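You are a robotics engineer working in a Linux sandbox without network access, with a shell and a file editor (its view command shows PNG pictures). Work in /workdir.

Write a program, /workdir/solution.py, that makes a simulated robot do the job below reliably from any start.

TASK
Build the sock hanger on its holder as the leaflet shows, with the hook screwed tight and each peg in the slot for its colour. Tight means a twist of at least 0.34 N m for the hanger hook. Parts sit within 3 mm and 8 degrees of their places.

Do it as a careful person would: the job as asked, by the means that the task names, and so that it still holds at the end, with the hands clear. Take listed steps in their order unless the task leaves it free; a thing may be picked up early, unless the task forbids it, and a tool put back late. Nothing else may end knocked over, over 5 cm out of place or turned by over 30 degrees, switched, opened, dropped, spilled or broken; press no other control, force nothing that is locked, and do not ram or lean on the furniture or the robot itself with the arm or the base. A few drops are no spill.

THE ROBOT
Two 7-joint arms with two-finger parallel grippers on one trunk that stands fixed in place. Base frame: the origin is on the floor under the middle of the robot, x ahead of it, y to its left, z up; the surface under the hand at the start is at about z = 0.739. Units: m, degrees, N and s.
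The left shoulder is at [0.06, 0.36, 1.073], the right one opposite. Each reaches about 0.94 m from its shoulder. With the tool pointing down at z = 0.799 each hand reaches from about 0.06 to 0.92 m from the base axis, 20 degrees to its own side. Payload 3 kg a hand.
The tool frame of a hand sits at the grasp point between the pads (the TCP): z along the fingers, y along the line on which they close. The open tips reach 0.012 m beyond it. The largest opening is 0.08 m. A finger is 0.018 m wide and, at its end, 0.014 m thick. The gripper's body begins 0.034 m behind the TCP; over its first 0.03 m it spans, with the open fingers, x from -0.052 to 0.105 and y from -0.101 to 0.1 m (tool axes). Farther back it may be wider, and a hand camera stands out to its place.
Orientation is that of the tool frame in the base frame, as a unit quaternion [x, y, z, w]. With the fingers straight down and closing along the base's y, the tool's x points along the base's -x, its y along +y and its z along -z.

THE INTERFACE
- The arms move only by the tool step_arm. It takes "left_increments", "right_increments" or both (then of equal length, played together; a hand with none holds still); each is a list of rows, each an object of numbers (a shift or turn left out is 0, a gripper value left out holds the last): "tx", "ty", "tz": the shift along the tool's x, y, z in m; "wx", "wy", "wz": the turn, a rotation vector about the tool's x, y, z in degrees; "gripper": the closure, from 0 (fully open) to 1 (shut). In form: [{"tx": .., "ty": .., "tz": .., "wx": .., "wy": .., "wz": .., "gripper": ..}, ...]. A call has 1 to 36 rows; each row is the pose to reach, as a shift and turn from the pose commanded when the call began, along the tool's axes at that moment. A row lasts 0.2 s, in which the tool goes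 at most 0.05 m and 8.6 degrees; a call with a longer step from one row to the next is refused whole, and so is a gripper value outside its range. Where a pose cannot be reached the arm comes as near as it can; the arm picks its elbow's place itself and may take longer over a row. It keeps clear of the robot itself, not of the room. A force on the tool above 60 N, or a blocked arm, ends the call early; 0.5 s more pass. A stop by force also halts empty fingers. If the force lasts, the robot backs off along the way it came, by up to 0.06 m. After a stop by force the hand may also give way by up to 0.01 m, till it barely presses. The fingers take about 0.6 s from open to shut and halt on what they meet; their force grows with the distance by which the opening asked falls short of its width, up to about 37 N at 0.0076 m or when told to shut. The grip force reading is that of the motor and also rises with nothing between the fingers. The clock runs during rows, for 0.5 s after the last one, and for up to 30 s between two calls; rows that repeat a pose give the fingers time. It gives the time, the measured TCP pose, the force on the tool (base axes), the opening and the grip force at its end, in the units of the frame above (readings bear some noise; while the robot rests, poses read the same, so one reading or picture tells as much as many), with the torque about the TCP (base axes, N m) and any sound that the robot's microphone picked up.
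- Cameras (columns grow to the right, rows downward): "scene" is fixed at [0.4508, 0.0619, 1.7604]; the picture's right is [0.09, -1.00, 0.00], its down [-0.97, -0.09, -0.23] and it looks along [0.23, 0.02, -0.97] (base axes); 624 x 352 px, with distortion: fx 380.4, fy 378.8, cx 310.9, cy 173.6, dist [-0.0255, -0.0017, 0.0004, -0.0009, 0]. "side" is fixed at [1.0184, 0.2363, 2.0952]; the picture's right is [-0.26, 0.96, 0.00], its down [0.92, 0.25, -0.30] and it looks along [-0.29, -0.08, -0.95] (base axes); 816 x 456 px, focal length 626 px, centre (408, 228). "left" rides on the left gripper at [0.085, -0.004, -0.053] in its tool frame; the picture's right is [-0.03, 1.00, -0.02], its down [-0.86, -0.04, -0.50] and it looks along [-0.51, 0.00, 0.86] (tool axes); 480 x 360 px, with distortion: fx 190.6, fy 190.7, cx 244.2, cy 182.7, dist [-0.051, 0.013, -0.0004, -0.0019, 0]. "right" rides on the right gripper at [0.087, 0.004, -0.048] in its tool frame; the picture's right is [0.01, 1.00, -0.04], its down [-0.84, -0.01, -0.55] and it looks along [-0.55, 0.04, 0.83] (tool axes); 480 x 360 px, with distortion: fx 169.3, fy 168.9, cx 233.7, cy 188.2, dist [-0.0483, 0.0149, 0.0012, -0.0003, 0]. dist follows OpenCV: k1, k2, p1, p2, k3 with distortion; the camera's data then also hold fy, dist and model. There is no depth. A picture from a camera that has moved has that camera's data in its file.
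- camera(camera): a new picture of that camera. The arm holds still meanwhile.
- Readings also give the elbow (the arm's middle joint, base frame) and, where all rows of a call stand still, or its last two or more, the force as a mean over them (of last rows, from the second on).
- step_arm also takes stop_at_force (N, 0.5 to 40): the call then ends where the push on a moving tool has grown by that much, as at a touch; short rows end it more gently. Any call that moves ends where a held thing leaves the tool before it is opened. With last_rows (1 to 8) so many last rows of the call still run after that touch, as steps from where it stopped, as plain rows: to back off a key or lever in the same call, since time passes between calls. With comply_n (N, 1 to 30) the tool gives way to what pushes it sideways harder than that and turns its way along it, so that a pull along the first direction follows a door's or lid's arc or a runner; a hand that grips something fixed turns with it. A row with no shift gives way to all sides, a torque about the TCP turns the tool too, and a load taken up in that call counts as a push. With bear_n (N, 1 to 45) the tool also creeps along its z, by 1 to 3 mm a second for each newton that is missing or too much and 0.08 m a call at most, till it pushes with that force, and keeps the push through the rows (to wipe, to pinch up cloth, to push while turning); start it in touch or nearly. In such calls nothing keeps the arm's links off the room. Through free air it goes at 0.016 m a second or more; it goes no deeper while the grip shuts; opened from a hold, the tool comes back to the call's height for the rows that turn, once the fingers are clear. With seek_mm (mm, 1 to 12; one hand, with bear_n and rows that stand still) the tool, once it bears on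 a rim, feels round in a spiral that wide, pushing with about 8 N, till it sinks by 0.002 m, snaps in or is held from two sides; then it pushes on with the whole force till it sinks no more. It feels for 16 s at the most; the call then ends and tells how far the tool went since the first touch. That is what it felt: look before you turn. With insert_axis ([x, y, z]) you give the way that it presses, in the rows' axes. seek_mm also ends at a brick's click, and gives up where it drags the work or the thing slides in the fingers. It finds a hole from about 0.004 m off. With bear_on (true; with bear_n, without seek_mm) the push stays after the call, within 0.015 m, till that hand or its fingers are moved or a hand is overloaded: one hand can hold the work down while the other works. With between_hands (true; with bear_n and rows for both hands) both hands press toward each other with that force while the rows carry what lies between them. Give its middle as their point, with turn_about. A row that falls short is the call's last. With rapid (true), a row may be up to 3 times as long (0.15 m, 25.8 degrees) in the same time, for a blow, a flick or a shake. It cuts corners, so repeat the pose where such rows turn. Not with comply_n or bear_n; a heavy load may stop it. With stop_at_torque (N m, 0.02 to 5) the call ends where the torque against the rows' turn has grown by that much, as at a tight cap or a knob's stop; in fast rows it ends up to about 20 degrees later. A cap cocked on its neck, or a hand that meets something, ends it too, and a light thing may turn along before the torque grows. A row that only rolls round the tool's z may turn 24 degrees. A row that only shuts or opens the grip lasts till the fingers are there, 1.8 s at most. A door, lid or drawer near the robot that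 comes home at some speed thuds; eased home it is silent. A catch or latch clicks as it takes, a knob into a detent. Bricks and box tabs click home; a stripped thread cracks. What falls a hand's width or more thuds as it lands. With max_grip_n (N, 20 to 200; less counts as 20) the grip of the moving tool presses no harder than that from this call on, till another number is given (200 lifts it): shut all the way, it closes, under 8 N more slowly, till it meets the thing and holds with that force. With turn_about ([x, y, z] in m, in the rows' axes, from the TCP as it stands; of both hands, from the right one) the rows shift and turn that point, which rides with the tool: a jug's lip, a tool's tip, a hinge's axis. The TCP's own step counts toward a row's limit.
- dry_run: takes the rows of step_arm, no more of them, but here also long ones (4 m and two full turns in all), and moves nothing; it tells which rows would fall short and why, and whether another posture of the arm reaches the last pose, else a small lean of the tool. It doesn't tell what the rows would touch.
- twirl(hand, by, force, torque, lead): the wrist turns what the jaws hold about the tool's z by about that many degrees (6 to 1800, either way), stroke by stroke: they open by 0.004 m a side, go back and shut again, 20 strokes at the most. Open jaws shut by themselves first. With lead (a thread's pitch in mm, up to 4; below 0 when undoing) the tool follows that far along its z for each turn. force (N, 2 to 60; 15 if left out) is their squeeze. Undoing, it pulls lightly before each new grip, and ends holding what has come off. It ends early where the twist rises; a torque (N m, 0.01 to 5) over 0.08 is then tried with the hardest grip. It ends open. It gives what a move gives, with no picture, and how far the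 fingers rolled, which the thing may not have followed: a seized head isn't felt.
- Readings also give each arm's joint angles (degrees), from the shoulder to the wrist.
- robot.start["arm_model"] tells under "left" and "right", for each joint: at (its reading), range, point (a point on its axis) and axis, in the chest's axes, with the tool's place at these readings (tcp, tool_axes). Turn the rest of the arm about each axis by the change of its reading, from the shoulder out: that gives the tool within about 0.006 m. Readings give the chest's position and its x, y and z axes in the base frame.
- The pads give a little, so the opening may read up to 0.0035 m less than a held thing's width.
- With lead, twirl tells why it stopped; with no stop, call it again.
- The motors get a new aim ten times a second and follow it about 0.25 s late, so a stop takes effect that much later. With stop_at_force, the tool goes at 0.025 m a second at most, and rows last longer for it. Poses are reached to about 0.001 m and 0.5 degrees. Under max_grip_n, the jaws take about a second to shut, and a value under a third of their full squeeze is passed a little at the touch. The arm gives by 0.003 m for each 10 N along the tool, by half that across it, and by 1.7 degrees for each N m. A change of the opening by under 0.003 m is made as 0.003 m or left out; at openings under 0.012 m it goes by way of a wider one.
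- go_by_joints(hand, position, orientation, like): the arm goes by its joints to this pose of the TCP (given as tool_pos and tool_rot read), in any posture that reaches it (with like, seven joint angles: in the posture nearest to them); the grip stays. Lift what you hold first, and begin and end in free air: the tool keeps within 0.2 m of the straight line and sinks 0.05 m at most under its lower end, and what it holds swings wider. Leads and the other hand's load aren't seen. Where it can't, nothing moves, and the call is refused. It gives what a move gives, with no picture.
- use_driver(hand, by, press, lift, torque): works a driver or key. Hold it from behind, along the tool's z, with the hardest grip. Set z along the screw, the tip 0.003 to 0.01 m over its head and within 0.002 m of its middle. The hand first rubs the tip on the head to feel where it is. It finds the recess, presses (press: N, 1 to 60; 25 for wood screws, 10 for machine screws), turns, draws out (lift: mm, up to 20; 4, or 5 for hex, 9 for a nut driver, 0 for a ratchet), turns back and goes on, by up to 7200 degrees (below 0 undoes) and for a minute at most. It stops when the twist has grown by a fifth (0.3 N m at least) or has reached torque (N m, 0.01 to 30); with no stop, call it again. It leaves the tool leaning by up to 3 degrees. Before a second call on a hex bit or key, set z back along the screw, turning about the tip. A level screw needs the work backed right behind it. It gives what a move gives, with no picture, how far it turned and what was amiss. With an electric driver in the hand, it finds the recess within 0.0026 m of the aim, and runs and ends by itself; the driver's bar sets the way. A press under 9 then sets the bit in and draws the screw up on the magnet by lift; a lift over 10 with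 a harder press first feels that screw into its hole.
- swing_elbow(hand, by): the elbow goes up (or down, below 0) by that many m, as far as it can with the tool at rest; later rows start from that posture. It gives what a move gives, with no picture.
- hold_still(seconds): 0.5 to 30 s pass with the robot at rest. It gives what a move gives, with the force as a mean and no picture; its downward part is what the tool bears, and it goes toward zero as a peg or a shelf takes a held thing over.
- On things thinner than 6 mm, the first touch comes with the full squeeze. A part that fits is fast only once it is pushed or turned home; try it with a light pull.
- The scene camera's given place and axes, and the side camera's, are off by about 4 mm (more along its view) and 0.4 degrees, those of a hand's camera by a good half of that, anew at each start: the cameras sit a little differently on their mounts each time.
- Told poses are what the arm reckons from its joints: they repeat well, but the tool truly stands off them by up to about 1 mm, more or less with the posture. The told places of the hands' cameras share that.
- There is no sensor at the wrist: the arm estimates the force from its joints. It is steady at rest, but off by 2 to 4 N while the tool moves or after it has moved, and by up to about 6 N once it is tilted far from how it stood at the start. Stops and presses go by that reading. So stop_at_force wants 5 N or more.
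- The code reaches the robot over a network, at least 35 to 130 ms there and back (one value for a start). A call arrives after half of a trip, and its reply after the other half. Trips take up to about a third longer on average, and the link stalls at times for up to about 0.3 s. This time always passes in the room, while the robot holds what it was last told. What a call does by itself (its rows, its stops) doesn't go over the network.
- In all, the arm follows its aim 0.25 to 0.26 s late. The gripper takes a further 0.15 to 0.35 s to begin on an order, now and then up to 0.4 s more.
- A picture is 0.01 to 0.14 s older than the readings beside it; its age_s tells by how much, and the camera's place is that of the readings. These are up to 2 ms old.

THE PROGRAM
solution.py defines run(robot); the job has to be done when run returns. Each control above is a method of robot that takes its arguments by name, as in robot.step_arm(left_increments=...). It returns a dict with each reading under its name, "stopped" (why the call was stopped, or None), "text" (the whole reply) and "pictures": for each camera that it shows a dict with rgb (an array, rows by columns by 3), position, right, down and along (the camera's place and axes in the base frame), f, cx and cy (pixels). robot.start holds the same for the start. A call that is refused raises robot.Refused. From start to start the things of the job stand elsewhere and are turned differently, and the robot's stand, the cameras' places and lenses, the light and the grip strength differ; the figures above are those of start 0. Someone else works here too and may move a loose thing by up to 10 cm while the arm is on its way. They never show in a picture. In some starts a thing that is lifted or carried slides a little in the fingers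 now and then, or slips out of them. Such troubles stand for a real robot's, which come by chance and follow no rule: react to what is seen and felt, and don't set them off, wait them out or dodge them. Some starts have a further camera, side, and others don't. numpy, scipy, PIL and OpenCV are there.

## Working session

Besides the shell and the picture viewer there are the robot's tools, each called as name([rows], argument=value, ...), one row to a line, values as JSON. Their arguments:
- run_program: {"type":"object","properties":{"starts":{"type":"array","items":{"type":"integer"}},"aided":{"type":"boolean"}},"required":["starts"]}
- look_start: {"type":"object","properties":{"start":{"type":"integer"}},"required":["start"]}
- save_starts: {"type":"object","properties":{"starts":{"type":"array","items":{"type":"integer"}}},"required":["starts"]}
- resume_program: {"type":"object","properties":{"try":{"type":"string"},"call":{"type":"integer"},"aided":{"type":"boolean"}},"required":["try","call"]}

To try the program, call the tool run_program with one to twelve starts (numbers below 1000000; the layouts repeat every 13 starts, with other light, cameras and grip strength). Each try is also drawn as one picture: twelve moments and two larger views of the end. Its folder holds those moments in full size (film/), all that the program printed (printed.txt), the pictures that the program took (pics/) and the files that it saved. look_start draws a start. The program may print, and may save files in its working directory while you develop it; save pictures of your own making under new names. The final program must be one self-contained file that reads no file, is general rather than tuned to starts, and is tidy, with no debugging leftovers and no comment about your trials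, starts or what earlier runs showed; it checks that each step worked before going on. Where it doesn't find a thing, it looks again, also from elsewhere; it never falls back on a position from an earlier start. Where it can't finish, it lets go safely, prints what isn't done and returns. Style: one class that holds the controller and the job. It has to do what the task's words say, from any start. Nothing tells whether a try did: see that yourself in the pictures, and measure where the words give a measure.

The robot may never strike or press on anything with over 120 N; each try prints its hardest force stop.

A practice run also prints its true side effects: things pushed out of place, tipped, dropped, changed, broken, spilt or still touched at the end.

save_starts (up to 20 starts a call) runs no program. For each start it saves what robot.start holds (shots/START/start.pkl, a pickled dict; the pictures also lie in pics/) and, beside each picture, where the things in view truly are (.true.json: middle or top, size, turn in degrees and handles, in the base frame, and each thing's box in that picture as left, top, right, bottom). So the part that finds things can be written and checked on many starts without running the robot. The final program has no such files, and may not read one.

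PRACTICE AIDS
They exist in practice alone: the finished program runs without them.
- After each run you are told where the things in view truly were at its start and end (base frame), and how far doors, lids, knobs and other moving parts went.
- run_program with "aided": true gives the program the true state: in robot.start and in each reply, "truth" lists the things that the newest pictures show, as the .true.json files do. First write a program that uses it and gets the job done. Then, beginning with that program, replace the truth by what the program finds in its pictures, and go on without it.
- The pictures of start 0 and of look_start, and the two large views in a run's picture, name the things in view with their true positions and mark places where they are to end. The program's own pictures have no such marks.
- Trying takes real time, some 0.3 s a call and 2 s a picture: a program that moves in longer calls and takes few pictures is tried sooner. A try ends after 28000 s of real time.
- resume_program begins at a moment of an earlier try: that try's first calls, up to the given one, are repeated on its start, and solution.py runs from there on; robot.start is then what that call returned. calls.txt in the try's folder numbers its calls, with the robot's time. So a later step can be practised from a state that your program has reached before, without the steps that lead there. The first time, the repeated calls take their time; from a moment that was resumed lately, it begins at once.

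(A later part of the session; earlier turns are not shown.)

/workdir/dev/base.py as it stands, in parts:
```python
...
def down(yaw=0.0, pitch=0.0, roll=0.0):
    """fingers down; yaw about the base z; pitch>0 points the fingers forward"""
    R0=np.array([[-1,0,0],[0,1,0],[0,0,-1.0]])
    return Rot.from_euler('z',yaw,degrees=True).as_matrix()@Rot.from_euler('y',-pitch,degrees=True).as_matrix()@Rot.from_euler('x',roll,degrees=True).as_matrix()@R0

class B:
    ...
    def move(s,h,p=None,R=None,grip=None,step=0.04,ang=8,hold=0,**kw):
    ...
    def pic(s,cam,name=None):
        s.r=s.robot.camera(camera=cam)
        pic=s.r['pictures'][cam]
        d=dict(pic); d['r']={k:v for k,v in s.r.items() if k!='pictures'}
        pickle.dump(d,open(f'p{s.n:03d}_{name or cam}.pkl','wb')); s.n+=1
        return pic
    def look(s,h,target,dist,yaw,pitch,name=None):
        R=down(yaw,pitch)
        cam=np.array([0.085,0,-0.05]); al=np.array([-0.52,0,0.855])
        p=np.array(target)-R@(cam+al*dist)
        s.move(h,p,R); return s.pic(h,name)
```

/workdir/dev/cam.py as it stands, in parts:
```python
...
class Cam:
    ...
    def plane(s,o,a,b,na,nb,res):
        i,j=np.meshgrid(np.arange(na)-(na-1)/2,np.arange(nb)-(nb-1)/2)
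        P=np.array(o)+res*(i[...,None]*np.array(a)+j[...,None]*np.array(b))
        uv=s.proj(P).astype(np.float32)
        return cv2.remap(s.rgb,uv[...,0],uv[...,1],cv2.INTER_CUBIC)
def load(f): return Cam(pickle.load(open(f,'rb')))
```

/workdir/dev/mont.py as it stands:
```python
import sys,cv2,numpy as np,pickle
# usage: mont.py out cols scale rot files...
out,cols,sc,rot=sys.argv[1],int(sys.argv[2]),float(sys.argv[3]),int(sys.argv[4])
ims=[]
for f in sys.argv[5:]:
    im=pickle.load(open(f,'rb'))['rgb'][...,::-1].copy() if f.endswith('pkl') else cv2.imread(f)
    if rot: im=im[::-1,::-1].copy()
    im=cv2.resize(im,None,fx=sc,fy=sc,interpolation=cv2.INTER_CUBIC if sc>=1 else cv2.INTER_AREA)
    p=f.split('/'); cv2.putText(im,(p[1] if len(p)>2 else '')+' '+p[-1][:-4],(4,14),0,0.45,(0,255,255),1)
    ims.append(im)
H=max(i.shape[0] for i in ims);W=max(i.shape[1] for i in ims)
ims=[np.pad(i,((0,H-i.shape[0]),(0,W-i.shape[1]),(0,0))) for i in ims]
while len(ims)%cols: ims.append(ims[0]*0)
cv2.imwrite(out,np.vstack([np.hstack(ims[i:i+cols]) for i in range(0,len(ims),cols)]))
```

run_program(starts=[1,2,3,4,5,6], aided=true)

```text
start 1: the program ran to its end; ended at 20 s after 13 calls; force stops 0; side effects: none; picture: runs/004_start1/film.png
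truly, at the start (base frame, m): hanger hub middle [0.57, 0.006, 0.759], turned -115.0 degrees; hanger arm middle [0.604, 0.226, 0.744], turned 10.0 degrees; hanger arm middle [0.73, 0.341, 0.744], turned -104.0 degrees; hanger arm middle [0.593, 0.365, 0.744], turned 54.0 degrees; hanger arm middle [0.758, 0.108, 0.744], turned -86.0 degrees; hanger peg middle [0.629, -0.137, 0.781], turned 108.0 degrees; hanger peg middle [0.702, -0.208, 0.781], turned 108.0 degrees; hanger peg middle [0.784, -0.134, 0.781], turned 104.0 degrees; hanger peg middle [0.657, -0.223, 0.781], turned 108.0 degrees; hanger peg middle [0.806, -0.221, 0.781], turned 104.0 degrees; hanger peg middle [0.643, -0.18, 0.781], turned 108.0 degrees; hanger peg middle [0.84, -0.166, 0.781], turned 104.0 degrees; hanger peg middle [0.795, -0.178, 0.781], turned 104.0 degrees; hanger peg middle [0.688, -0.165, 0.781], turned 108.0 degrees; hanger peg middle [0.83, -0.123, 0.781], turned 104.0 degrees; hanger peg middle [0.674, -0.123, 0.781], turned 108.0 degrees
truly, at the end (base frame, m): hanger hub middle [0.57, 0.006, 0.759], turned -115.0 degrees; hanger arm middle [0.604, 0.226, 0.744], turned 10.0 degrees; hanger arm middle [0.73, 0.341, 0.744], turned -104.0 degrees; hanger arm middle [0.593, 0.365, 0.744], turned 54.0 degrees; hanger arm middle [0.758, 0.108, 0.744], turned -86.0 degrees; hanger peg middle [0.629, -0.137, 0.781], turned 108.0 degrees; hanger peg middle [0.702, -0.208, 0.781], turned 108.0 degrees; hanger peg middle [0.784, -0.134, 0.781], turned 104.0 degrees; hanger peg middle [0.657, -0.223, 0.781], turned 108.0 degrees; hanger peg middle [0.806, -0.221, 0.781], turned 104.0 degrees; hanger peg middle [0.643, -0.18, 0.781], turned 108.0 degrees; hanger peg middle [0.84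, -0.166, 0.781], turned 104.0 degrees; hanger peg middle [0.795, -0.178, 0.781], turned 104.0 degrees; hanger peg middle [0.688, -0.165, 0.781], turned 108.0 degrees; hanger peg middle [0.83, -0.123, 0.781], turned 104.0 degrees; hanger peg middle [0.674, -0.123, 0.781], turned 108.0 degrees

start 2: the program ran to its end; ended at 18 s after 13 calls; force stops 0; side effects: none; picture: runs/004_start2/film.png
truly, at the start (base frame, m): hanger hub middle [0.923, 0.543, 0.763], turned 104.0 degrees; hanger arm middle [0.65, 0.357, 0.748], turned 82.0 degrees; hanger arm middle [0.772, 0.506, 0.748], turned -87.0 degrees; hanger arm middle [0.576, 0.253, 0.748], turned -40.0 degrees; hanger arm middle [0.702, 0.337, 0.748], turned 81.0 degrees; hanger peg middle [0.588, -0.095, 0.784], turned 95.0 degrees; hanger peg middle [0.637, -0.135, 0.784], turned 95.0 degrees; hanger peg middle [0.751, -0.102, 0.784], turned 57.0 degrees; hanger peg middle [0.634, -0.091, 0.784], turned 95.0 degrees; hanger peg middle [0.813, -0.09, 0.784], turned 57.0 degrees; hanger peg middle [0.592, -0.138, 0.784], turned 93.0 degrees; hanger peg middle [0.789, -0.126, 0.784], turned -123.0 degrees; hanger peg middle [0.765, -0.163, 0.784], turned 57.0 degrees; hanger peg middle [0.641, -0.178, 0.784], turned 95.0 degrees; hanger peg middle [0.727, -0.138, 0.784], turned 57.0 degrees; hanger peg middle [0.596, -0.182, 0.784], turned 95.0 degrees
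truly, at the end (base frame, m): hanger hub middle [0.923, 0.543, 0.763], turned 104.0 degrees; hanger arm middle [0.65, 0.357, 0.748], turned 82.0 degrees; hanger arm middle [0.772, 0.506, 0.748], turned -87.0 degrees; hanger arm middle [0.576, 0.253, 0.748], turned -40.0 degrees; hanger arm middle [0.702, 0.337, 0.748], turned 81.0 degrees; hanger peg middle [0.588, -0.095, 0.784], turned 95.0 degrees; hanger peg middle [0.637, -0.135, 0.784], turned 95.0 degrees; hanger peg middle [0.751, -0.102, 0.784], turned 57.0 degrees; hanger peg middle [0.634, -0.091, 0.784], turned 95.0 degrees; hanger peg middle [0.813, -0.09, 0.784], turned 57.0 degrees; hanger peg middle [0.592, -0.138, 0.784], turned 93.0 degrees; hanger peg middle [0.789, -0.126, 0.784], turned -123.0 degrees; hanger peg middle [0.765, -0.163, 0.784], turned 57.0 degrees; hanger peg middle [0.641, -0.178, 0.784], turned 95.0 degrees; hanger peg middle [0.727, -0.138, 0.784], turned 57.0 degrees; hanger peg middle [0.596, -0.182, 0.784], turned 95.0 degrees

start 3: the program ran to its end; ended at 19 s after 13 calls; force stops 0; side effects: none; picture: runs/004_start3/film.png
truly, at the start (base frame, m): hanger hub middle [0.835, 0.515, 0.758], turned -158.0 degrees; hanger arm middle [0.884, 0.251, 0.742], turned -165.0 degrees; hanger arm middle [0.635, 0.142, 0.742], turned 175.0 degrees; hanger arm middle [0.669, 0.292, 0.742], turned 12.0 degrees; hanger arm middle [0.784, 0.345, 0.742], turned -76.0 degrees; hanger peg middle [0.603, -0.166, 0.78], turned 74.0 degrees; hanger peg middle [0.624, -0.265, 0.78], turned 74.0 degrees; hanger peg middle [0.804, -0.192, 0.78], turned 59.0 degrees; hanger peg middle [0.636, -0.222, 0.78], turned 74.0 degrees; hanger peg middle [0.781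, -0.23, 0.78], turned -119.0 degrees; hanger peg middle [0.591, -0.209, 0.78], turned 74.0 degrees; hanger peg middle [0.828, -0.153, 0.78], turned 59.0 degrees; hanger peg middle [0.821, -0.255, 0.78], turned 59.0 degrees; hanger peg middle [0.648, -0.178, 0.78], turned 74.0 degrees; hanger peg middle [0.868, -0.178, 0.78], turned 59.0 degrees; hanger peg middle [0.578, -0.252, 0.78], turned 74.0 degrees
truly, at the end (base frame, m): hanger hub middle [0.835, 0.515, 0.758], turned -158.0 degrees; hanger arm middle [0.884, 0.251, 0.742], turned -165.0 degrees; hanger arm middle [0.635, 0.142, 0.742], turned 175.0 degrees; hanger arm middle [0.669, 0.292, 0.742], turned 12.0 degrees; hanger arm middle [0.784, 0.345, 0.742], turned -76.0 degrees; hanger peg middle [0.603, -0.166, 0.78], turned 74.0 degrees; hanger peg middle [0.624, -0.265, 0.78], turned 74.0 degrees; hanger peg middle [0.804, -0.192, 0.78], turned 59.0 degrees; hanger peg middle [0.636, -0.222, 0.78], turned 74.0 degrees; hanger peg middle [0.781, -0.23, 0.78], turned -119.0 degrees; hanger peg middle [0.591, -0.209, 0.78], turned 74.0 degrees; hanger peg middle [0.828, -0.153, 0.78], turned 59.0 degrees; hanger peg middle [0.821, -0.255, 0.78], turned 59.0 degrees; hanger peg middle [0.648, -0.178, 0.78], turned 74.0 degrees; hanger peg middle [0.868, -0.178, 0.78], turned 59.0 degrees; hanger peg middle [0.578, -0.252, 0.78], turned 74.0 degrees

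start 4: the program ran to its end; ended at 19 s after 13 calls; force stops 0; side effects: none; picture: runs/004_start4/film.png
truly, at the start (base frame, m): hanger hub middle [0.623, 0.379, 0.761], turned 153.0 degrees; hanger arm middle [0.55, 0.267, 0.746], turned 84.0 degrees; hanger arm middle [0.728, 0.228, 0.746], turned -125.0 degrees; hanger arm middle [0.766, 0.1, 0.746], turned -83.0 degrees; hanger arm middle [0.819, 0.314, 0.746], turned -85.0 degrees; hanger peg middle [0.662, -0.227, 0.782], turned 78.0 degrees; hanger peg middle [0.688, -0.323, 0.782], turned -105.0 degrees; hanger peg middle [0.811, -0.234, 0.782], turned 75.0 degrees; hanger peg middle [0.707, -0.237, 0.782], turned -99.0 degrees; hanger peg middle [0.822, -0.192, 0.782], turned 75.0 degrees; hanger peg middle [0.653, -0.27, 0.782], turned 78.0 degrees; hanger peg middle [0.834, -0.149, 0.782], turned 75.0 degrees; hanger peg middle [0.866, -0.204, 0.782], turned 75.0 degrees; hanger peg middle [0.697, -0.28, 0.782], turned 78.0 degrees; hanger peg middle [0.878, -0.161, 0.782], turned 75.0 degrees; hanger peg middle [0.643, -0.313, 0.782], turned 78.0 degrees
truly, at the end (base frame, m): hanger hub middle [0.623, 0.379, 0.761], turned 153.0 degrees; hanger arm middle [0.55, 0.267, 0.746], turned 84.0 degrees; hanger arm middle [0.728, 0.228, 0.746], turned -125.0 degrees; hanger arm middle [0.766, 0.1, 0.746], turned -83.0 degrees; hanger arm middle [0.819, 0.314, 0.746], turned -85.0 degrees; hanger peg middle [0.662, -0.227, 0.782], turned 78.0 degrees; hanger peg middle [0.688, -0.323, 0.782], turned -105.0 degrees; hanger peg middle [0.811, -0.234, 0.782], turned 75.0 degrees; hanger peg middle [0.707, -0.237, 0.782], turned -99.0 degrees; hanger peg middle [0.822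, -0.192, 0.782], turned 75.0 degrees; hanger peg middle [0.653, -0.27, 0.782], turned 78.0 degrees; hanger peg middle [0.834, -0.149, 0.782], turned 75.0 degrees; hanger peg middle [0.866, -0.204, 0.782], turned 75.0 degrees; hanger peg middle [0.697, -0.28, 0.782], turned 78.0 degrees; hanger peg middle [0.878, -0.161, 0.782], turned 75.0 degrees; hanger peg middle [0.643, -0.313, 0.782], turned 78.0 degrees

start 5: the program ran to its end; ended at 18 s after 13 calls; force stops 0; side effects: none; picture: runs/004_start5/film.png
truly, at the start (base frame, m): hanger hub middle [0.625, 0.166, 0.772], turned -43.0 degrees; hanger arm middle [0.65, 0.345, 0.758], turned 62.0 degrees; hanger arm middle [0.822, 0.326, 0.758], turned -178.0 degrees; hanger arm middle [0.742, 0.128, 0.758], turned -79.0 degrees; hanger arm middle [0.788, 0.279, 0.758], turned 0.0 degrees; hanger peg middle [0.656, -0.166, 0.793], turned -95.0 degrees; hanger peg middle [0.693, -0.255, 0.793], turned 85.0 degrees; hanger peg middle [0.824, -0.264, 0.793], turned 99.0 degrees; hanger peg middle [0.701, -0.17, 0.793], turned 87.0 degrees; hanger peg middle [0.787, -0.313, 0.793], turned 99.0 degrees; hanger peg middle [0.652, -0.208, 0.793], turned 85.0 degrees; hanger peg middle [0.781, -0.271, 0.793], turned 99.0 degrees; hanger peg middle [0.831, -0.306, 0.793], turned -80.0 degrees; hanger peg middle [0.697, -0.213, 0.793], turned 85.0 degrees; hanger peg middle [0.774, -0.229, 0.793], turned 99.0 degrees; hanger peg middle [0.648, -0.251, 0.793], turned 85.0 degrees
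truly, at the end (base frame, m): hanger hub middle [0.625, 0.166, 0.772], turned -43.0 degrees; hanger arm middle [0.65, 0.345, 0.758], turned 62.0 degrees; hanger arm middle [0.822, 0.326, 0.758], turned -178.0 degrees; hanger arm middle [0.742, 0.128, 0.758], turned -79.0 degrees; hanger arm middle [0.788, 0.279, 0.758], turned 0.0 degrees; hanger peg middle [0.656, -0.166, 0.793], turned -95.0 degrees; hanger peg middle [0.693, -0.255, 0.793], turned 85.0 degrees; hanger peg middle [0.824, -0.264, 0.793], turned 99.0 degrees; hanger peg middle [0.701, -0.17, 0.793], turned 87.0 degrees; hanger peg middle [0.787, -0.313, 0.793], turned 99.0 degrees; hanger peg middle [0.652, -0.208, 0.793], turned 85.0 degrees; hanger peg middle [0.781, -0.271, 0.793], turned 99.0 degrees; hanger peg middle [0.831, -0.306, 0.793], turned -80.0 degrees; hanger peg middle [0.697, -0.213, 0.793], turned 85.0 degrees; hanger peg middle [0.774, -0.229, 0.793], turned 99.0 degrees; hanger peg middle [0.648, -0.251, 0.793], turned 85.0 degrees

start 6: the program ran to its end; ended at 18 s after 13 calls; force stops 0; side effects: none; picture: runs/004_start6/film.png
truly, at the start (base frame, m): hanger hub middle [0.789, 0.07, 0.761], turned -96.0 degrees; hanger arm middle [0.563, 0.302, 0.746], turned 97.0 degrees; hanger arm middle [0.849, 0.296, 0.746], turned 70.0 degrees; hanger arm middle [0.678, 0.07, 0.746], turned -134.0 degrees; hanger arm middle [0.726, 0.225, 0.746], turned -76.0 degrees; hanger peg middle [0.587, -0.16, 0.783], turned 91.0 degrees; hanger peg middle [0.635, -0.204, 0.783], turned 91.0 degrees; hanger peg middle [0.811, -0.263, 0.783], turned 131.0 degrees; hanger peg middle [0.588, -0.205, 0.783], turned 91.0 degrees; hanger peg middle [0.782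, -0.229, 0.783], turned 131.0 degrees; hanger peg middle [0.587, -0.115, 0.783], turned 91.0 degrees; hanger peg middle [0.752, -0.195, 0.783], turned 131.0 degrees; hanger peg middle [0.847, -0.233, 0.783], turned 131.0 degrees; hanger peg middle [0.634, -0.159, 0.783], turned 91.0 degrees; hanger peg middle [0.788, -0.165, 0.783], turned 131.0 degrees; hanger peg middle [0.634, -0.114, 0.783], turned 91.0 degrees
truly, at the end (base frame, m): hanger hub middle [0.789, 0.07, 0.761], turned -96.0 degrees; hanger arm middle [0.563, 0.302, 0.746], turned 97.0 degrees; hanger arm middle [0.849, 0.296, 0.746], turned 70.0 degrees; hanger arm middle [0.678, 0.07, 0.746], turned -134.0 degrees; hanger arm middle [0.726, 0.225, 0.746], turned -76.0 degrees; hanger peg middle [0.587, -0.16, 0.783], turned 91.0 degrees; hanger peg middle [0.635, -0.204, 0.783], turned 91.0 degrees; hanger peg middle [0.811, -0.263, 0.783], turned 131.0 degrees; hanger peg middle [0.588, -0.205, 0.783], turned 91.0 degrees; hanger peg middle [0.782, -0.229, 0.783], turned 131.0 degrees; hanger peg middle [0.587, -0.115, 0.783], turned 91.0 degrees; hanger peg middle [0.752, -0.195, 0.783], turned 131.0 degrees; hanger peg middle [0.847, -0.233, 0.783], turned 131.0 degrees; hanger peg middle [0.634, -0.159, 0.783], turned 91.0 degrees; hanger peg middle [0.788, -0.165, 0.783], turned 131.0 degrees; hanger peg middle [0.634, -0.114, 0.783], turned 91.0 degrees
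```

run_program(starts=[7,8,9,10,11,12,13], aided=true)

```text
start 7: the program ran to its end; ended at 17 s after 13 calls; force stops 0; side effects: none; picture: runs/005_start7/film.png
truly, at the start (base frame, m): hanger hub middle [0.537, 0.441, 0.758], turned -81.0 degrees; hanger arm middle [0.792, 0.353, 0.744], turned -4.0 degrees; hanger arm middle [0.716, 0.425, 0.744], turned 21.0 degrees; hanger arm middle [0.641, 0.146, 0.744], turned 40.0 degrees; hanger arm middle [0.871, 0.477, 0.744], turned -28.0 degrees; hanger peg middle [0.616, -0.078, 0.779], turned 108.0 degrees; hanger peg middle [0.643, -0.16, 0.779], turned 108.0 degrees; hanger peg middle [0.773, -0.113, 0.779], turned 92.0 degrees; hanger peg middle [0.672, -0.105, 0.779], turned 108.0 degrees; hanger peg middle [0.776, -0.156, 0.779], turned 94.0 degrees; hanger peg middle [0.629, -0.119, 0.779], turned 108.0 degrees; hanger peg middle [0.818, -0.11, 0.779], turned -87.0 degrees; hanger peg middle [0.77, -0.07, 0.779], turned 95.0 degrees; hanger peg middle [0.686, -0.146, 0.779], turned 108.0 degrees; hanger peg middle [0.815, -0.067, 0.779], turned -88.0 degrees; hanger peg middle [0.659, -0.064, 0.779], turned 108.0 degrees
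truly, at the end (base frame, m): hanger hub middle [0.537, 0.441, 0.758], turned -81.0 degrees; hanger arm middle [0.792, 0.353, 0.744], turned -4.0 degrees; hanger arm middle [0.716, 0.425, 0.744], turned 21.0 degrees; hanger arm middle [0.641, 0.146, 0.744], turned 40.0 degrees; hanger arm middle [0.871, 0.477, 0.744], turned -28.0 degrees; hanger peg middle [0.616, -0.078, 0.779], turned 108.0 degrees; hanger peg middle [0.643, -0.16, 0.779], turned 108.0 degrees; hanger peg middle [0.773, -0.113, 0.779], turned 92.0 degrees; hanger peg middle [0.672, -0.105, 0.779], turned 108.0 degrees; hanger peg middle [0.776, -0.156, 0.779], turned 94.0 degrees; hanger peg middle [0.629, -0.119, 0.779], turned 108.0 degrees; hanger peg middle [0.818, -0.11, 0.779], turned -87.0 degrees; hanger peg middle [0.77, -0.07, 0.779], turned 95.0 degrees; hanger peg middle [0.686, -0.146, 0.779], turned 108.0 degrees; hanger peg middle [0.815, -0.067, 0.779], turned -88.0 degrees; hanger peg middle [0.659, -0.064, 0.779], turned 108.0 degrees

start 8: the program ran to its end; ended at 19 s after 13 calls; force stops 0; side effects: none; picture: runs/005_start8/film.png
truly, at the start (base frame, m): hanger hub middle [0.654, 0.255, 0.775], turned -6.0 degrees; hanger arm middle [0.545, 0.13, 0.76], turned 96.0 degrees; hanger arm middle [0.575, 0.397, 0.76], turned -35.0 degrees; hanger arm middle [0.844, 0.493, 0.76], turned -129.0 degrees; hanger arm middle [0.819, 0.221, 0.76], turned -140.0 degrees; hanger peg middle [0.651, -0.129, 0.796], turned 105.0 degrees; hanger peg middle [0.695, -0.118, 0.796], turned 105.0 degrees; hanger peg middle [0.789, -0.058, 0.796], turned 89.0 degrees; hanger peg middle [0.673, -0.034, 0.796], turned 105.0 degrees; hanger peg middle [0.788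, -0.102, 0.796], turned 89.0 degrees; hanger peg middle [0.684, -0.076, 0.796], turned 105.0 degrees; hanger peg middle [0.834, -0.016, 0.796], turned 89.0 degrees; hanger peg middle [0.833, -0.102, 0.796], turned 89.0 degrees; hanger peg middle [0.64, -0.087, 0.796], turned -73.0 degrees; hanger peg middle [0.789, -0.015, 0.796], turned 89.0 degrees; hanger peg middle [0.629, -0.046, 0.796], turned 105.0 degrees
truly, at the end (base frame, m): hanger hub middle [0.654, 0.255, 0.775], turned -6.0 degrees; hanger arm middle [0.545, 0.13, 0.76], turned 96.0 degrees; hanger arm middle [0.575, 0.397, 0.76], turned -35.0 degrees; hanger arm middle [0.844, 0.493, 0.76], turned -129.0 degrees; hanger arm middle [0.819, 0.221, 0.76], turned -140.0 degrees; hanger peg middle [0.651, -0.129, 0.796], turned 105.0 degrees; hanger peg middle [0.695, -0.118, 0.796], turned 105.0 degrees; hanger peg middle [0.789, -0.058, 0.796], turned 89.0 degrees; hanger peg middle [0.673, -0.034, 0.796], turned 105.0 degrees; hanger peg middle [0.788, -0.102, 0.796], turned 89.0 degrees; hanger peg middle [0.684, -0.076, 0.796], turned 105.0 degrees; hanger peg middle [0.834, -0.016, 0.796], turned 89.0 degrees; hanger peg middle [0.833, -0.102, 0.796], turned 89.0 degrees; hanger peg middle [0.64, -0.087, 0.796], turned -73.0 degrees; hanger peg middle [0.789, -0.015, 0.796], turned 89.0 degrees; hanger peg middle [0.629, -0.046, 0.796], turned 105.0 degrees

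start 9: the program ran to its end; ended at 19 s after 13 calls; force stops 0; side effects: none; picture: runs/005_start9/film.png
truly, at the start (base frame, m): hanger hub middle [0.9, 0.151, 0.756], turned 5.0 degrees; hanger arm middle [0.772, 0.18, 0.742], turned -43.0 degrees; hanger arm middle [0.605, -0.141, 0.742], turned 42.0 degrees; hanger arm middle [0.859, -0.046, 0.742], turned -89.0 degrees; hanger arm middle [0.752, -0.178, 0.742], turned 65.0 degrees; hanger peg middle [0.563, -0.265, 0.777], turned 94.0 degrees; hanger peg middle [0.613, -0.348, 0.777], turned -85.0 degrees; hanger peg middle [0.803, -0.385, 0.777], turned 80.0 degrees; hanger peg middle [0.608, -0.262, 0.777], turned 93.0 degrees; hanger peg middle [0.81, -0.343, 0.777], turned -102.0 degrees; hanger peg middle [0.566, -0.308, 0.777], turned 94.0 degrees; hanger peg middle [0.862, -0.309, 0.777], turned 80.0 degrees; hanger peg middle [0.854, -0.351, 0.777], turned 80.0 degrees; hanger peg middle [0.61, -0.305, 0.777], turned 94.0 degrees; hanger peg middle [0.847, -0.393, 0.777], turned 80.0 degrees; hanger peg middle [0.569, -0.351, 0.777], turned 94.0 degrees
truly, at the end (base frame, m): hanger hub middle [0.9, 0.151, 0.756], turned 5.0 degrees; hanger arm middle [0.772, 0.18, 0.742], turned -43.0 degrees; hanger arm middle [0.605, -0.141, 0.742], turned 42.0 degrees; hanger arm middle [0.859, -0.046, 0.742], turned -89.0 degrees; hanger arm middle [0.752, -0.178, 0.742], turned 65.0 degrees; hanger peg middle [0.563, -0.265, 0.777], turned 94.0 degrees; hanger peg middle [0.613, -0.348, 0.777], turned -85.0 degrees; hanger peg middle [0.803, -0.385, 0.777], turned 80.0 degrees; hanger peg middle [0.608, -0.262, 0.777], turned 93.0 degrees; hanger peg middle [0.81,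 -0.343, 0.777], turned -102.0 degrees; hanger peg middle [0.566, -0.308, 0.777], turned 94.0 degrees; hanger peg middle [0.862, -0.309, 0.777], turned 80.0 degrees; hanger peg middle [0.854, -0.351, 0.777], turned 80.0 degrees; hanger peg middle [0.61, -0.305, 0.777], turned 94.0 degrees; hanger peg middle [0.847, -0.393, 0.777], turned 80.0 degrees; hanger peg middle [0.569, -0.351, 0.777], turned 94.0 degrees

start 10: the program ran to its end; ended at 18 s after 13 calls; force stops 0; side effects: none; picture: runs/005_start10/film.png
truly, at the start (base frame, m): hanger hub middle [0.759, 0.237, 0.773], turned 10.0 degrees; hanger arm middle [0.634, 0.24, 0.758], turned 73.0 degrees; hanger arm middle [0.918, 0.14, 0.758], turned 96.0 degrees; hanger arm middle [0.622, 0.109, 0.758], turned 176.0 degrees; hanger arm middle [0.834, 0.042, 0.758], turned -32.0 degrees; hanger peg middle [0.624, -0.279, 0.794], turned -97.0 degrees; hanger peg middle [0.621, -0.323, 0.794], turned 86.0 degrees; hanger peg middle [0.766, -0.317, 0.794], turned 60.0 degrees; hanger peg middle [0.67, -0.282, 0.794], turned 86.0 degrees; hanger peg middle [0.788, -0.279, 0.794], turned 60.0 degrees; hanger peg middle [0.664, -0.37, 0.794], turned 86.0 degrees; hanger peg middle [0.81, -0.241, 0.794], turned 60.0 degrees; hanger peg middle [0.85, -0.264, 0.794], turned 60.0 degrees; hanger peg middle [0.667, -0.326, 0.794], turned 86.0 degrees; hanger peg middle [0.806, -0.34, 0.794], turned 60.0 degrees; hanger peg middle [0.618, -0.367, 0.794], turned 89.0 degrees
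truly, at the end (base frame, m): hanger hub middle [0.759, 0.237, 0.773], turned 10.0 degrees; hanger arm middle [0.634, 0.24, 0.758], turned 73.0 degrees; hanger arm middle [0.918, 0.14, 0.758], turned 96.0 degrees; hanger arm middle [0.622, 0.109, 0.758], turned 176.0 degrees; hanger arm middle [0.834, 0.042, 0.758], turned -32.0 degrees; hanger peg middle [0.624, -0.279, 0.794], turned -97.0 degrees; hanger peg middle [0.621, -0.323, 0.794], turned 86.0 degrees; hanger peg middle [0.766, -0.317, 0.794], turned 60.0 degrees; hanger peg middle [0.67, -0.282, 0.794], turned 86.0 degrees; hanger peg middle [0.788, -0.279, 0.794], turned 60.0 degrees; hanger peg middle [0.664, -0.37, 0.794], turned 86.0 degrees; hanger peg middle [0.81, -0.241, 0.794], turned 60.0 degrees; hanger peg middle [0.85, -0.264, 0.794], turned 60.0 degrees; hanger peg middle [0.667, -0.326, 0.794], turned 86.0 degrees; hanger peg middle [0.806, -0.34, 0.794], turned 60.0 degrees; hanger peg middle [0.618, -0.367, 0.794], turned 89.0 degrees

start 11: the program ran to its end; ended at 18 s after 13 calls; force stops 0; side effects: none; picture: runs/005_start11/film.png
truly, at the start (base frame, m): hanger hub middle [0.89, 0.288, 0.766], turned 89.0 degrees; hanger arm middle [0.683, -0.069, 0.751], turned 44.0 degrees; hanger arm middle [0.688, 0.131, 0.751], turned -95.0 degrees; hanger arm middle [0.871, -0.065, 0.751], turned 18.0 degrees; hanger arm middle [0.588, 0.045, 0.751], turned -90.0 degrees; hanger peg middle [0.593, -0.258, 0.787], turned 74.0 degrees; hanger peg middle [0.625, -0.312, 0.787], turned 74.0 degrees; hanger peg middle [0.815, -0.384, 0.787], turned 59.0 degrees; hanger peg middle [0.637, -0.27, 0.787], turned 74.0 degrees; hanger peg middle [0.753, -0.398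, 0.787], turned 59.0 degrees; hanger peg middle [0.581, -0.3, 0.787], turned 74.0 degrees; hanger peg middle [0.798, -0.323, 0.787], turned 59.0 degrees; hanger peg middle [0.776, -0.361, 0.787], turned 59.0 degrees; hanger peg middle [0.613, -0.354, 0.787], turned 74.0 degrees; hanger peg middle [0.792, -0.421, 0.787], turned 59.0 degrees; hanger peg middle [0.569, -0.342, 0.787], turned 74.0 degrees
truly, at the end (base frame, m): hanger hub middle [0.89, 0.288, 0.766], turned 89.0 degrees; hanger arm middle [0.683, -0.069, 0.751], turned 44.0 degrees; hanger arm middle [0.688, 0.131, 0.751], turned -95.0 degrees; hanger arm middle [0.871, -0.065, 0.751], turned 18.0 degrees; hanger arm middle [0.588, 0.045, 0.751], turned -90.0 degrees; hanger peg middle [0.593, -0.258, 0.787], turned 74.0 degrees; hanger peg middle [0.625, -0.312, 0.787], turned 74.0 degrees; hanger peg middle [0.815, -0.384, 0.787], turned 59.0 degrees; hanger peg middle [0.637, -0.27, 0.787], turned 74.0 degrees; hanger peg middle [0.753, -0.398, 0.787], turned 59.0 degrees; hanger peg middle [0.581, -0.3, 0.787], turned 74.0 degrees; hanger peg middle [0.798, -0.323, 0.787], turned 59.0 degrees; hanger peg middle [0.776, -0.361, 0.787], turned 59.0 degrees; hanger peg middle [0.613, -0.354, 0.787], turned 74.0 degrees; hanger peg middle [0.792, -0.421, 0.787], turned 59.0 degrees; hanger peg middle [0.569, -0.342, 0.787], turned 74.0 degrees

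start 12: the program ran to its end; ended at 18 s after 13 calls; force stops 0; side effects: none; picture: runs/005_start12/film.png
truly, at the start (base frame, m): hanger hub middle [0.783, -0.118, 0.763], turned 97.0 degrees; hanger arm middle [0.596, 0.189, 0.747], turned -89.0 degrees; hanger arm middle [0.901, 0.244, 0.747], turned 146.0 degrees; hanger arm middle [0.883, 0.369, 0.747], turned -156.0 degrees; hanger arm middle [0.672, -0.065, 0.747], turned 121.0 degrees; hanger peg middle [0.813, -0.317, 0.785], turned 96.0 degrees; hanger peg middle [0.679, -0.314, 0.785], turned 93.0 degrees; hanger peg middle [0.854, -0.223, 0.785], turned 98.0 degrees; hanger peg middle [0.806, -0.226, 0.785], turned 96.0 degrees; hanger peg middle [0.676, -0.268, 0.785], turned 92.0 degrees; hanger peg middle [0.681, -0.359, 0.785], turned 93.0 degrees; hanger peg middle [0.86, -0.313, 0.785], turned 94.0 degrees; hanger peg middle [0.726, -0.311, 0.785], turned -83.0 degrees; hanger peg middle [0.729, -0.356, 0.785], turned 93.0 degrees; hanger peg middle [0.857, -0.268, 0.785], turned 94.0 degrees; hanger peg middle [0.81, -0.272, 0.785], turned -86.0 degrees
truly, at the end (base frame, m): hanger hub middle [0.783, -0.118, 0.763], turned 97.0 degrees; hanger arm middle [0.596, 0.189, 0.747], turned -89.0 degrees; hanger arm middle [0.901, 0.244, 0.747], turned 146.0 degrees; hanger arm middle [0.883, 0.369, 0.747], turned -156.0 degrees; hanger arm middle [0.672, -0.065, 0.747], turned 121.0 degrees; hanger peg middle [0.813, -0.317, 0.785], turned 96.0 degrees; hanger peg middle [0.679, -0.314, 0.785], turned 93.0 degrees; hanger peg middle [0.854, -0.223, 0.785], turned 98.0 degrees; hanger peg middle [0.806, -0.226, 0.785], turned 96.0 degrees; hanger peg middle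 [0.676, -0.268, 0.785], turned 92.0 degrees; hanger peg middle [0.681, -0.359, 0.785], turned 93.0 degrees; hanger peg middle [0.86, -0.313, 0.785], turned 94.0 degrees; hanger peg middle [0.726, -0.311, 0.785], turned -83.0 degrees; hanger peg middle [0.729, -0.356, 0.785], turned 93.0 degrees; hanger peg middle [0.857, -0.268, 0.785], turned 94.0 degrees; hanger peg middle [0.81, -0.272, 0.785], turned -86.0 degrees

start 13: the program ran to its end; ended at 18 s after 13 calls; force stops 0; side effects: none; picture: runs/005_start13/film.png
truly, at the start (base frame, m): hanger hub middle [0.749, 0.234, 0.765], turned -135.0 degrees; hanger arm middle [0.534, 0.34, 0.75], turned -63.0 degrees; hanger arm middle [0.686, 0.351, 0.75], turned -71.0 degrees; hanger arm middle [0.811, 0.422, 0.75], turned -56.0 degrees; hanger arm middle [0.625, 0.178, 0.75], turned 76.0 degrees; hanger peg middle [0.604, -0.134, 0.786], turned 95.0 degrees; hanger peg middle [0.652, -0.173, 0.786], turned 95.0 degrees; hanger peg middle [0.814, -0.14, 0.786], turned 97.0 degrees; hanger peg middle [0.645, -0.087, 0.786], turned -86.0 degrees; hanger peg middle [0.853, -0.091, 0.786], turned 97.0 degrees; hanger peg middle [0.6, -0.091, 0.786], turned 95.0 degrees; hanger peg middle [0.803, -0.054, 0.786], turned 97.0 degrees; hanger peg middle [0.859, -0.134, 0.786], turned 97.0 degrees; hanger peg middle [0.649, -0.13, 0.786], turned 95.0 degrees; hanger peg middle [0.848, -0.048, 0.786], turned -79.0 degrees; hanger peg middle [0.608, -0.177, 0.786], turned 92.0 degrees
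truly, at the end (base frame, m): hanger hub middle [0.749, 0.234, 0.765], turned -135.0 degrees; hanger arm middle [0.534, 0.34, 0.75], turned -63.0 degrees; hanger arm middle [0.686, 0.351, 0.75], turned -71.0 degrees; hanger arm middle [0.811, 0.422, 0.75], turned -56.0 degrees; hanger arm middle [0.625, 0.178, 0.75], turned 76.0 degrees; hanger peg middle [0.604, -0.134, 0.786], turned 95.0 degrees; hanger peg middle [0.652, -0.173, 0.786], turned 95.0 degrees; hanger peg middle [0.814, -0.14, 0.786], turned 97.0 degrees; hanger peg middle [0.645, -0.087, 0.786], turned -86.0 degrees; hanger peg middle [0.853, -0.091, 0.786], turned 97.0 degrees; hanger peg middle [0.6, -0.091, 0.786], turned 95.0 degrees; hanger peg middle [0.803, -0.054, 0.786], turned 97.0 degrees; hanger peg middle [0.859, -0.134, 0.786], turned 97.0 degrees; hanger peg middle [0.649, -0.13, 0.786], turned 95.0 degrees; hanger peg middle [0.848, -0.048, 0.786], turned -79.0 degrees; hanger peg middle [0.608, -0.177, 0.786], turned 92.0 degrees
```

```bash
cd /workdir; python3 -c "
import sys,glob; sys.path.insert(0,'dev')
from cam import *
ims=[]
for i in [13]+list(range(1,13)):
    d=glob.glob(f'runs/00[45]_start{i}')[0]
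    fs=sorted(glob.glob(d+'/p*.pkl')); fs=[f for f in fs if 'scene' not in f]
    tr=pickle.load(open(fs[1],'rb'))['r']['truth']; z=tr[0]['foot_top_z'][0]+0.02
    cs=[load(f) for f in fs]
    o=[0.74,0.1,z];W,H,res=480,280,0.0024
    ys=0.1-(np.arange(W)-W/2)*res
    k=np.argmin(np.abs(ys[:,None]-np.array([c.p[1] for c in cs])),1)
    im=np.zeros((H,W,3),np.uint8)
    for j,c in enumerate(cs): im[:,k==j]=c.plane(o,[0,-1,0],[-1,0,0],W,H,res)[:,k==j]
    for sy in(0.36,-0.36): cv2.circle(im,(int(W/2+(0.1-sy)/res),int(H/2+(0.74-0.06)/res)),int(0.78/res),(0,255,0),1)
    cv2.putText(im,str(i),(5,20),0,0.7,(255,255,0),2); ims.append(im)
ims+=[im*0]*3
cv2.imwrite('tmp/a.png',np.vstack([np.hstack(ims[i*4:i*4+4]) for i in range(4)])[...,::-1])
"
```

```text
(no output)
```

View /workdir/tmp/a.png

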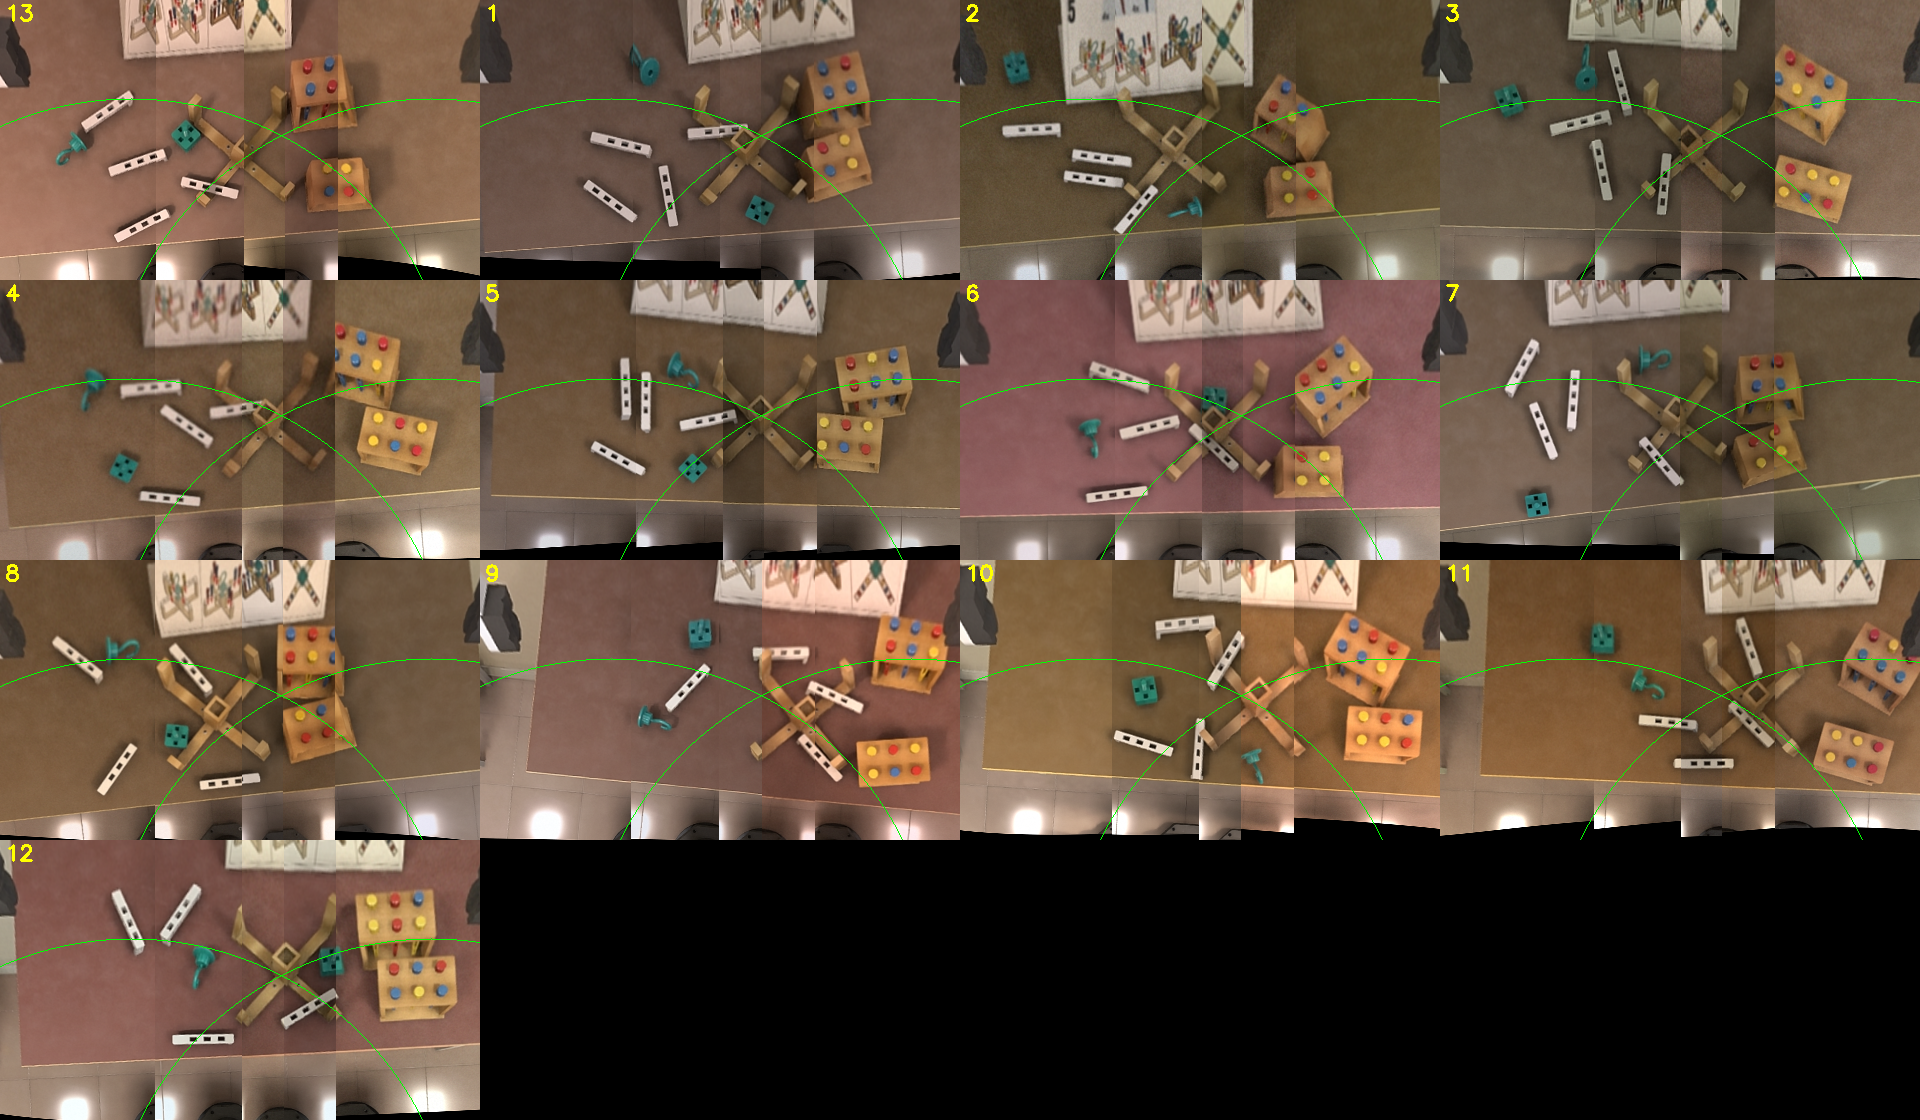

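```bash
cd /workdir
cat > dev/e3.py <<'EOF'
def run(robot):
    b=B(robot); b.verbose=True
    T=robot.start['truth']
    b.move('right',[0.45,-0.4,1.05])
    hub=[t for t in T if 'hub' in t['name']][0]
    c=np.array(hub['centre']); z0=hub['foot_top_z'][0]
    H=[0.745,0.0,0.80]
    hook=[0.845,0.19,0.77]
    for yaw,pitch in((0,0),(0,20),(-45,15),(40,15)):
        b.look('left',hook,0.17,yaw,pitch,'hook')
    b.move('left',[0.65,0.2,0.95],down())
    for yaw,pitch in((0,0),(-45,10),(-90,0),(45,0)):
        b.look('left',H,0.19,yaw,pitch,'holder')
    def show(name):
        b.move('left',[b.cmd['left'][0][0],b.cmd['left'][0][1],0.95]); b.pic('left',name)
        b.move('left',[0.55,0.05,1.05],down(0))
        R=down(90,60)
        for dz,pt in((0,60),(0,85)):
            b.look('right',[0.55,0.05,1.04],0.17,90,pt,name)
        b.move('left',None,down(90)); b.pic('right',name)
        b.look('right',[0.55,0.05,1.04],0.17,90,60,name)
        b.move('right',[0.5,-0.3,1.05],down(45,30))
    R=down(hub['yaw'])
    b.move('left',[c[0],c[1],0.9],R)
    b.move('left',[c[0],c[1],0.85],R); b.pic('left','hub')
    b.move('left',[c[0],c[1],z0+0.030],R,stop_at_force=8); b.pic('left','hub')
    b.move('left',grip=0)
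    print(b.r['text'])
    show('hubheld')
    b.move('left',[0.55,0.5,0.9],down()); b.move('left',[0.55,0.5,z0+0.03],stop_at_force=8); b.move('left',grip=0.08); b.move('left',[0.55,0.5,0.9])
    a=[t for t in T if 'arm' in t['name']][0]; c=np.array(a['centre']); R=down(a['yaw'])
    b.move('left',[c[0],c[1],0.84],R); b.pic('left','arm')
    b.move('left',[c[0],c[1],z0+0.02],R,stop_at_force=8); b.move('left',grip=0)
    show('armheld')
EOF
cat dev/base.py dev/e3.py > solution.py
```

```text
(no output)
```

run_program(starts=[18], aided=true)

```text
start 18: the program ran to its end; ended at 81 s after 56 calls; force stops 0; side effects: sh hub on the floor; sh arm1 is still touched; picture: runs/006_start18/film.png
truly, at the start (base frame, m): hanger hub middle [0.625, 0.166, 0.772], turned -43.0 degrees; hanger arm middle [0.65, 0.345, 0.758], turned 62.0 degrees; hanger arm middle [0.822, 0.326, 0.758], turned -178.0 degrees; hanger arm middle [0.742, 0.129, 0.758], turned -79.0 degrees; hanger arm middle [0.788, 0.279, 0.758], turned 0.0 degrees; hanger peg middle [0.657, -0.166, 0.793], turned -95.0 degrees; hanger peg middle [0.693, -0.255, 0.793], turned 85.0 degrees; hanger peg middle [0.824, -0.263, 0.793], turned 99.0 degrees; hanger peg middle [0.701, -0.17, 0.793], turned 88.0 degrees; hanger peg middle [0.787, -0.312, 0.793], turned 99.0 degrees; hanger peg middle [0.653, -0.208, 0.793], turned 85.0 degrees; hanger peg middle [0.781, -0.27, 0.793], turned 99.0 degrees; hanger peg middle [0.831, -0.305, 0.793], turned -80.0 degrees; hanger peg middle [0.697, -0.212, 0.793], turned 85.0 degrees; hanger peg middle [0.774, -0.228, 0.793], turned 99.0 degrees; hanger peg middle [0.649, -0.25, 0.793], turned 85.0 degrees
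truly, at the end (base frame, m): hanger hub middle [-0.303, 0.483, 0.028], turned -160.0 degrees; hanger arm middle [0.551, 0.05, 1.041], turned 90.0 degrees; hanger arm middle [0.822, 0.326, 0.758], turned -178.0 degrees; hanger arm middle [0.742, 0.129, 0.758], turned -79.0 degrees; hanger arm middle [0.788, 0.279, 0.758], turned 0.0 degrees; hanger peg middle [0.657, -0.166, 0.793], turned -95.0 degrees; hanger peg middle [0.693, -0.255, 0.793], turned 85.0 degrees; hanger peg middle [0.824, -0.263, 0.793], turned 99.0 degrees; hanger peg middle [0.701, -0.17, 0.793], turned 88.0 degrees; hanger peg middle [0.787, -0.312, 0.793], turned 99.0 degrees; hanger peg middle [0.653, -0.208, 0.793], turned 85.0 degrees; hanger peg middle [0.781, -0.27, 0.793], turned 99.0 degrees; hanger peg middle [0.831, -0.305, 0.793], turned -80.0 degrees; hanger peg middle [0.697, -0.212, 0.793], turned 85.0 degrees; hanger peg middle [0.774, -0.228, 0.793], turned 99.0 degrees; hanger peg middle [0.649, -0.25, 0.793], turned 85.0 degrees
[0.5, 1.4, 1.4] w 0.0801 0.1 None [20.7, -26.3, -16.2, 155.8, 25.9, 28.4, -60.9] 48.0 []
left move [0.55 0.5  0.9 ] err [ 0.2 -0.8  0.2] [-0.23 -0.11 -0.11] F [-0.1, -0.7, -1.3] w 0.049 40.8 None [47.0, 20.1, -61.9, 134.1, 28.8, 39.7, -36.3] 51.0 []
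left move [0.55  0.5   0.777] err [ 0.  -0.7  5. ] [ 0.    0.   -0.11] F [-0.6, -0.7, 0.7] w 0.049 41.1 stopped in row 4 (left hand): the force on the tool changed by as much as was asked; the commanded pose now lies on the row's line, as far along as the tool got [29.9, 35.6, -40.6, 130.5, 48.8, 30.3, -49.8] 56.7 []
left move [0.55   0.4993 0.782 ] err [0. 0. 0.] [0. 0. 0.] F [0.0, -0.6, 0.0] w 0.0801 0.0 None [29.9, 35.6, -40.7, 130.5, 48.8, 30.3, -49.7] 57.9 []
left move [0.55 0.5  0.9 ] err [-0.3 -0.4  0. ] [-0.   -0.11  0.  ] F [0.4, -0.4, -1.4] w 0.0801 0.1 None [46.8, 19.8, -61.6, 134.3, 28.0, 39.4, -35.8] 59.1 []
left move [0.65  0.345 0.84 ] err [-0.2 -0.2 -0.9] [0.33 0.33 0.26] F [0.4, 0.9, -0.1] w 0.0801 0.0 None [52.7, 43.7, -53.4, 115.0, 48.4, 47.4, 33.0] 61.2 []
left move [0.65  0.345 0.767] err [ 0.3  0.  -0.1] [ 0.14  0.22 -0.15] F [1.7, -0.6, 0.2] w 0.0801 0.1 None [47.1, 51.0, -45.7, 112.2, 55.4, 42.4, 29.0] 64.8 []
left move [0.65  0.345 0.767] err [0.2 0.1 0. ] [ 0.14  0.22 -0.15] F [1.9, -0.4, 0.3] w 0.0199 41.7 None [47.1, 51.0, -45.7, 112.2, 55.4, 42.3, 29.0] 66.8 []
left move [0.65  0.345 0.95 ] err [-0.4  1.1 -0.5] [ 0.2   0.12 -0.15] F [-0.2, 0.6, -0.3] w 0.0199 42.1 None [62.1, 34.4, -66.4, 114.9, 38.2, 56.5, 38.3] 68.4 []
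left move [0.55 0.05 1.05] err [0.6 0.  0.3] [0.   0.   0.34] F [0.5, 1.8, -0.8] w 0.0199 42.1 None [96.2, 16.5, -68.5, 112.8, 17.4, 62.0, 20.6] 70.8 []
right move [ 0.55   -0.0343  1.0847] err [-0.8 -1.8  1.5] [ 0.45 -0.36 -0.02] F [0.1, -7.1, 1.1] w 0.0801 0.1 None [53.9, 0.7, -32.3, 126.4, 76.6, 56.5, -117.4] 72.8 []
right move [ 0.55   -0.0453  1.0449] err [-0.9 -0.4  0.1] [-0.04 -0.23 -0.1 ] F [0.4, 1.2, 1.2] w 0.0801 0.0 None [46.5, 11.7, -33.0, 130.0, 101.6, 81.8, -139.5] 74.4 []
left move [0.55 0.05 1.05] err [0.6 0.4 0.3] [-0.   -0.16  0.  ] F [-1.0, 1.4, -0.7] w 0.0199 41.9 None [105.1, 31.3, -82.8, 111.7, 33.7, 67.8, 99.4] 77.4 []
right move [ 0.55   -0.0343  1.0847] err [-0.7 -0.1 -0. ] [ 0.09 -0.    0.  ] F [-2.3, -0.7, 1.2] w 0.0801 0.0 None [52.6, 0.9, -30.7, 126.3, 76.2, 56.4, -116.9] 78.9 []
right move [ 0.5  -0.3   1.05] err [-0.1 -0.5 -0.9] [0.39 0.16 0.16] F [0.9, 2.0, 0.4] w 0.0801 0.1 None [22.2, -26.3, -17.8, 155.6, 24.9, 28.6, -60.4] 81.0 []
```

```bash
cd /workdir; grep move runs/006_start18/printed.txt | cut -c1-230 | grep -v None;  python3 dev/mont.py tmp/a.png 4 1 1 runs/006_start18/p0*.pkl
```

```text
left move [0.55  0.5   0.777] err [ 0.  -0.7  5. ] [ 0.    0.   -0.11] F [-0.6, -0.7, 0.7] w 0.049 41.1 stopped in row 4 (left hand): the force on the tool changed by as much as was asked; the commanded pose now lies on the row's 
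```

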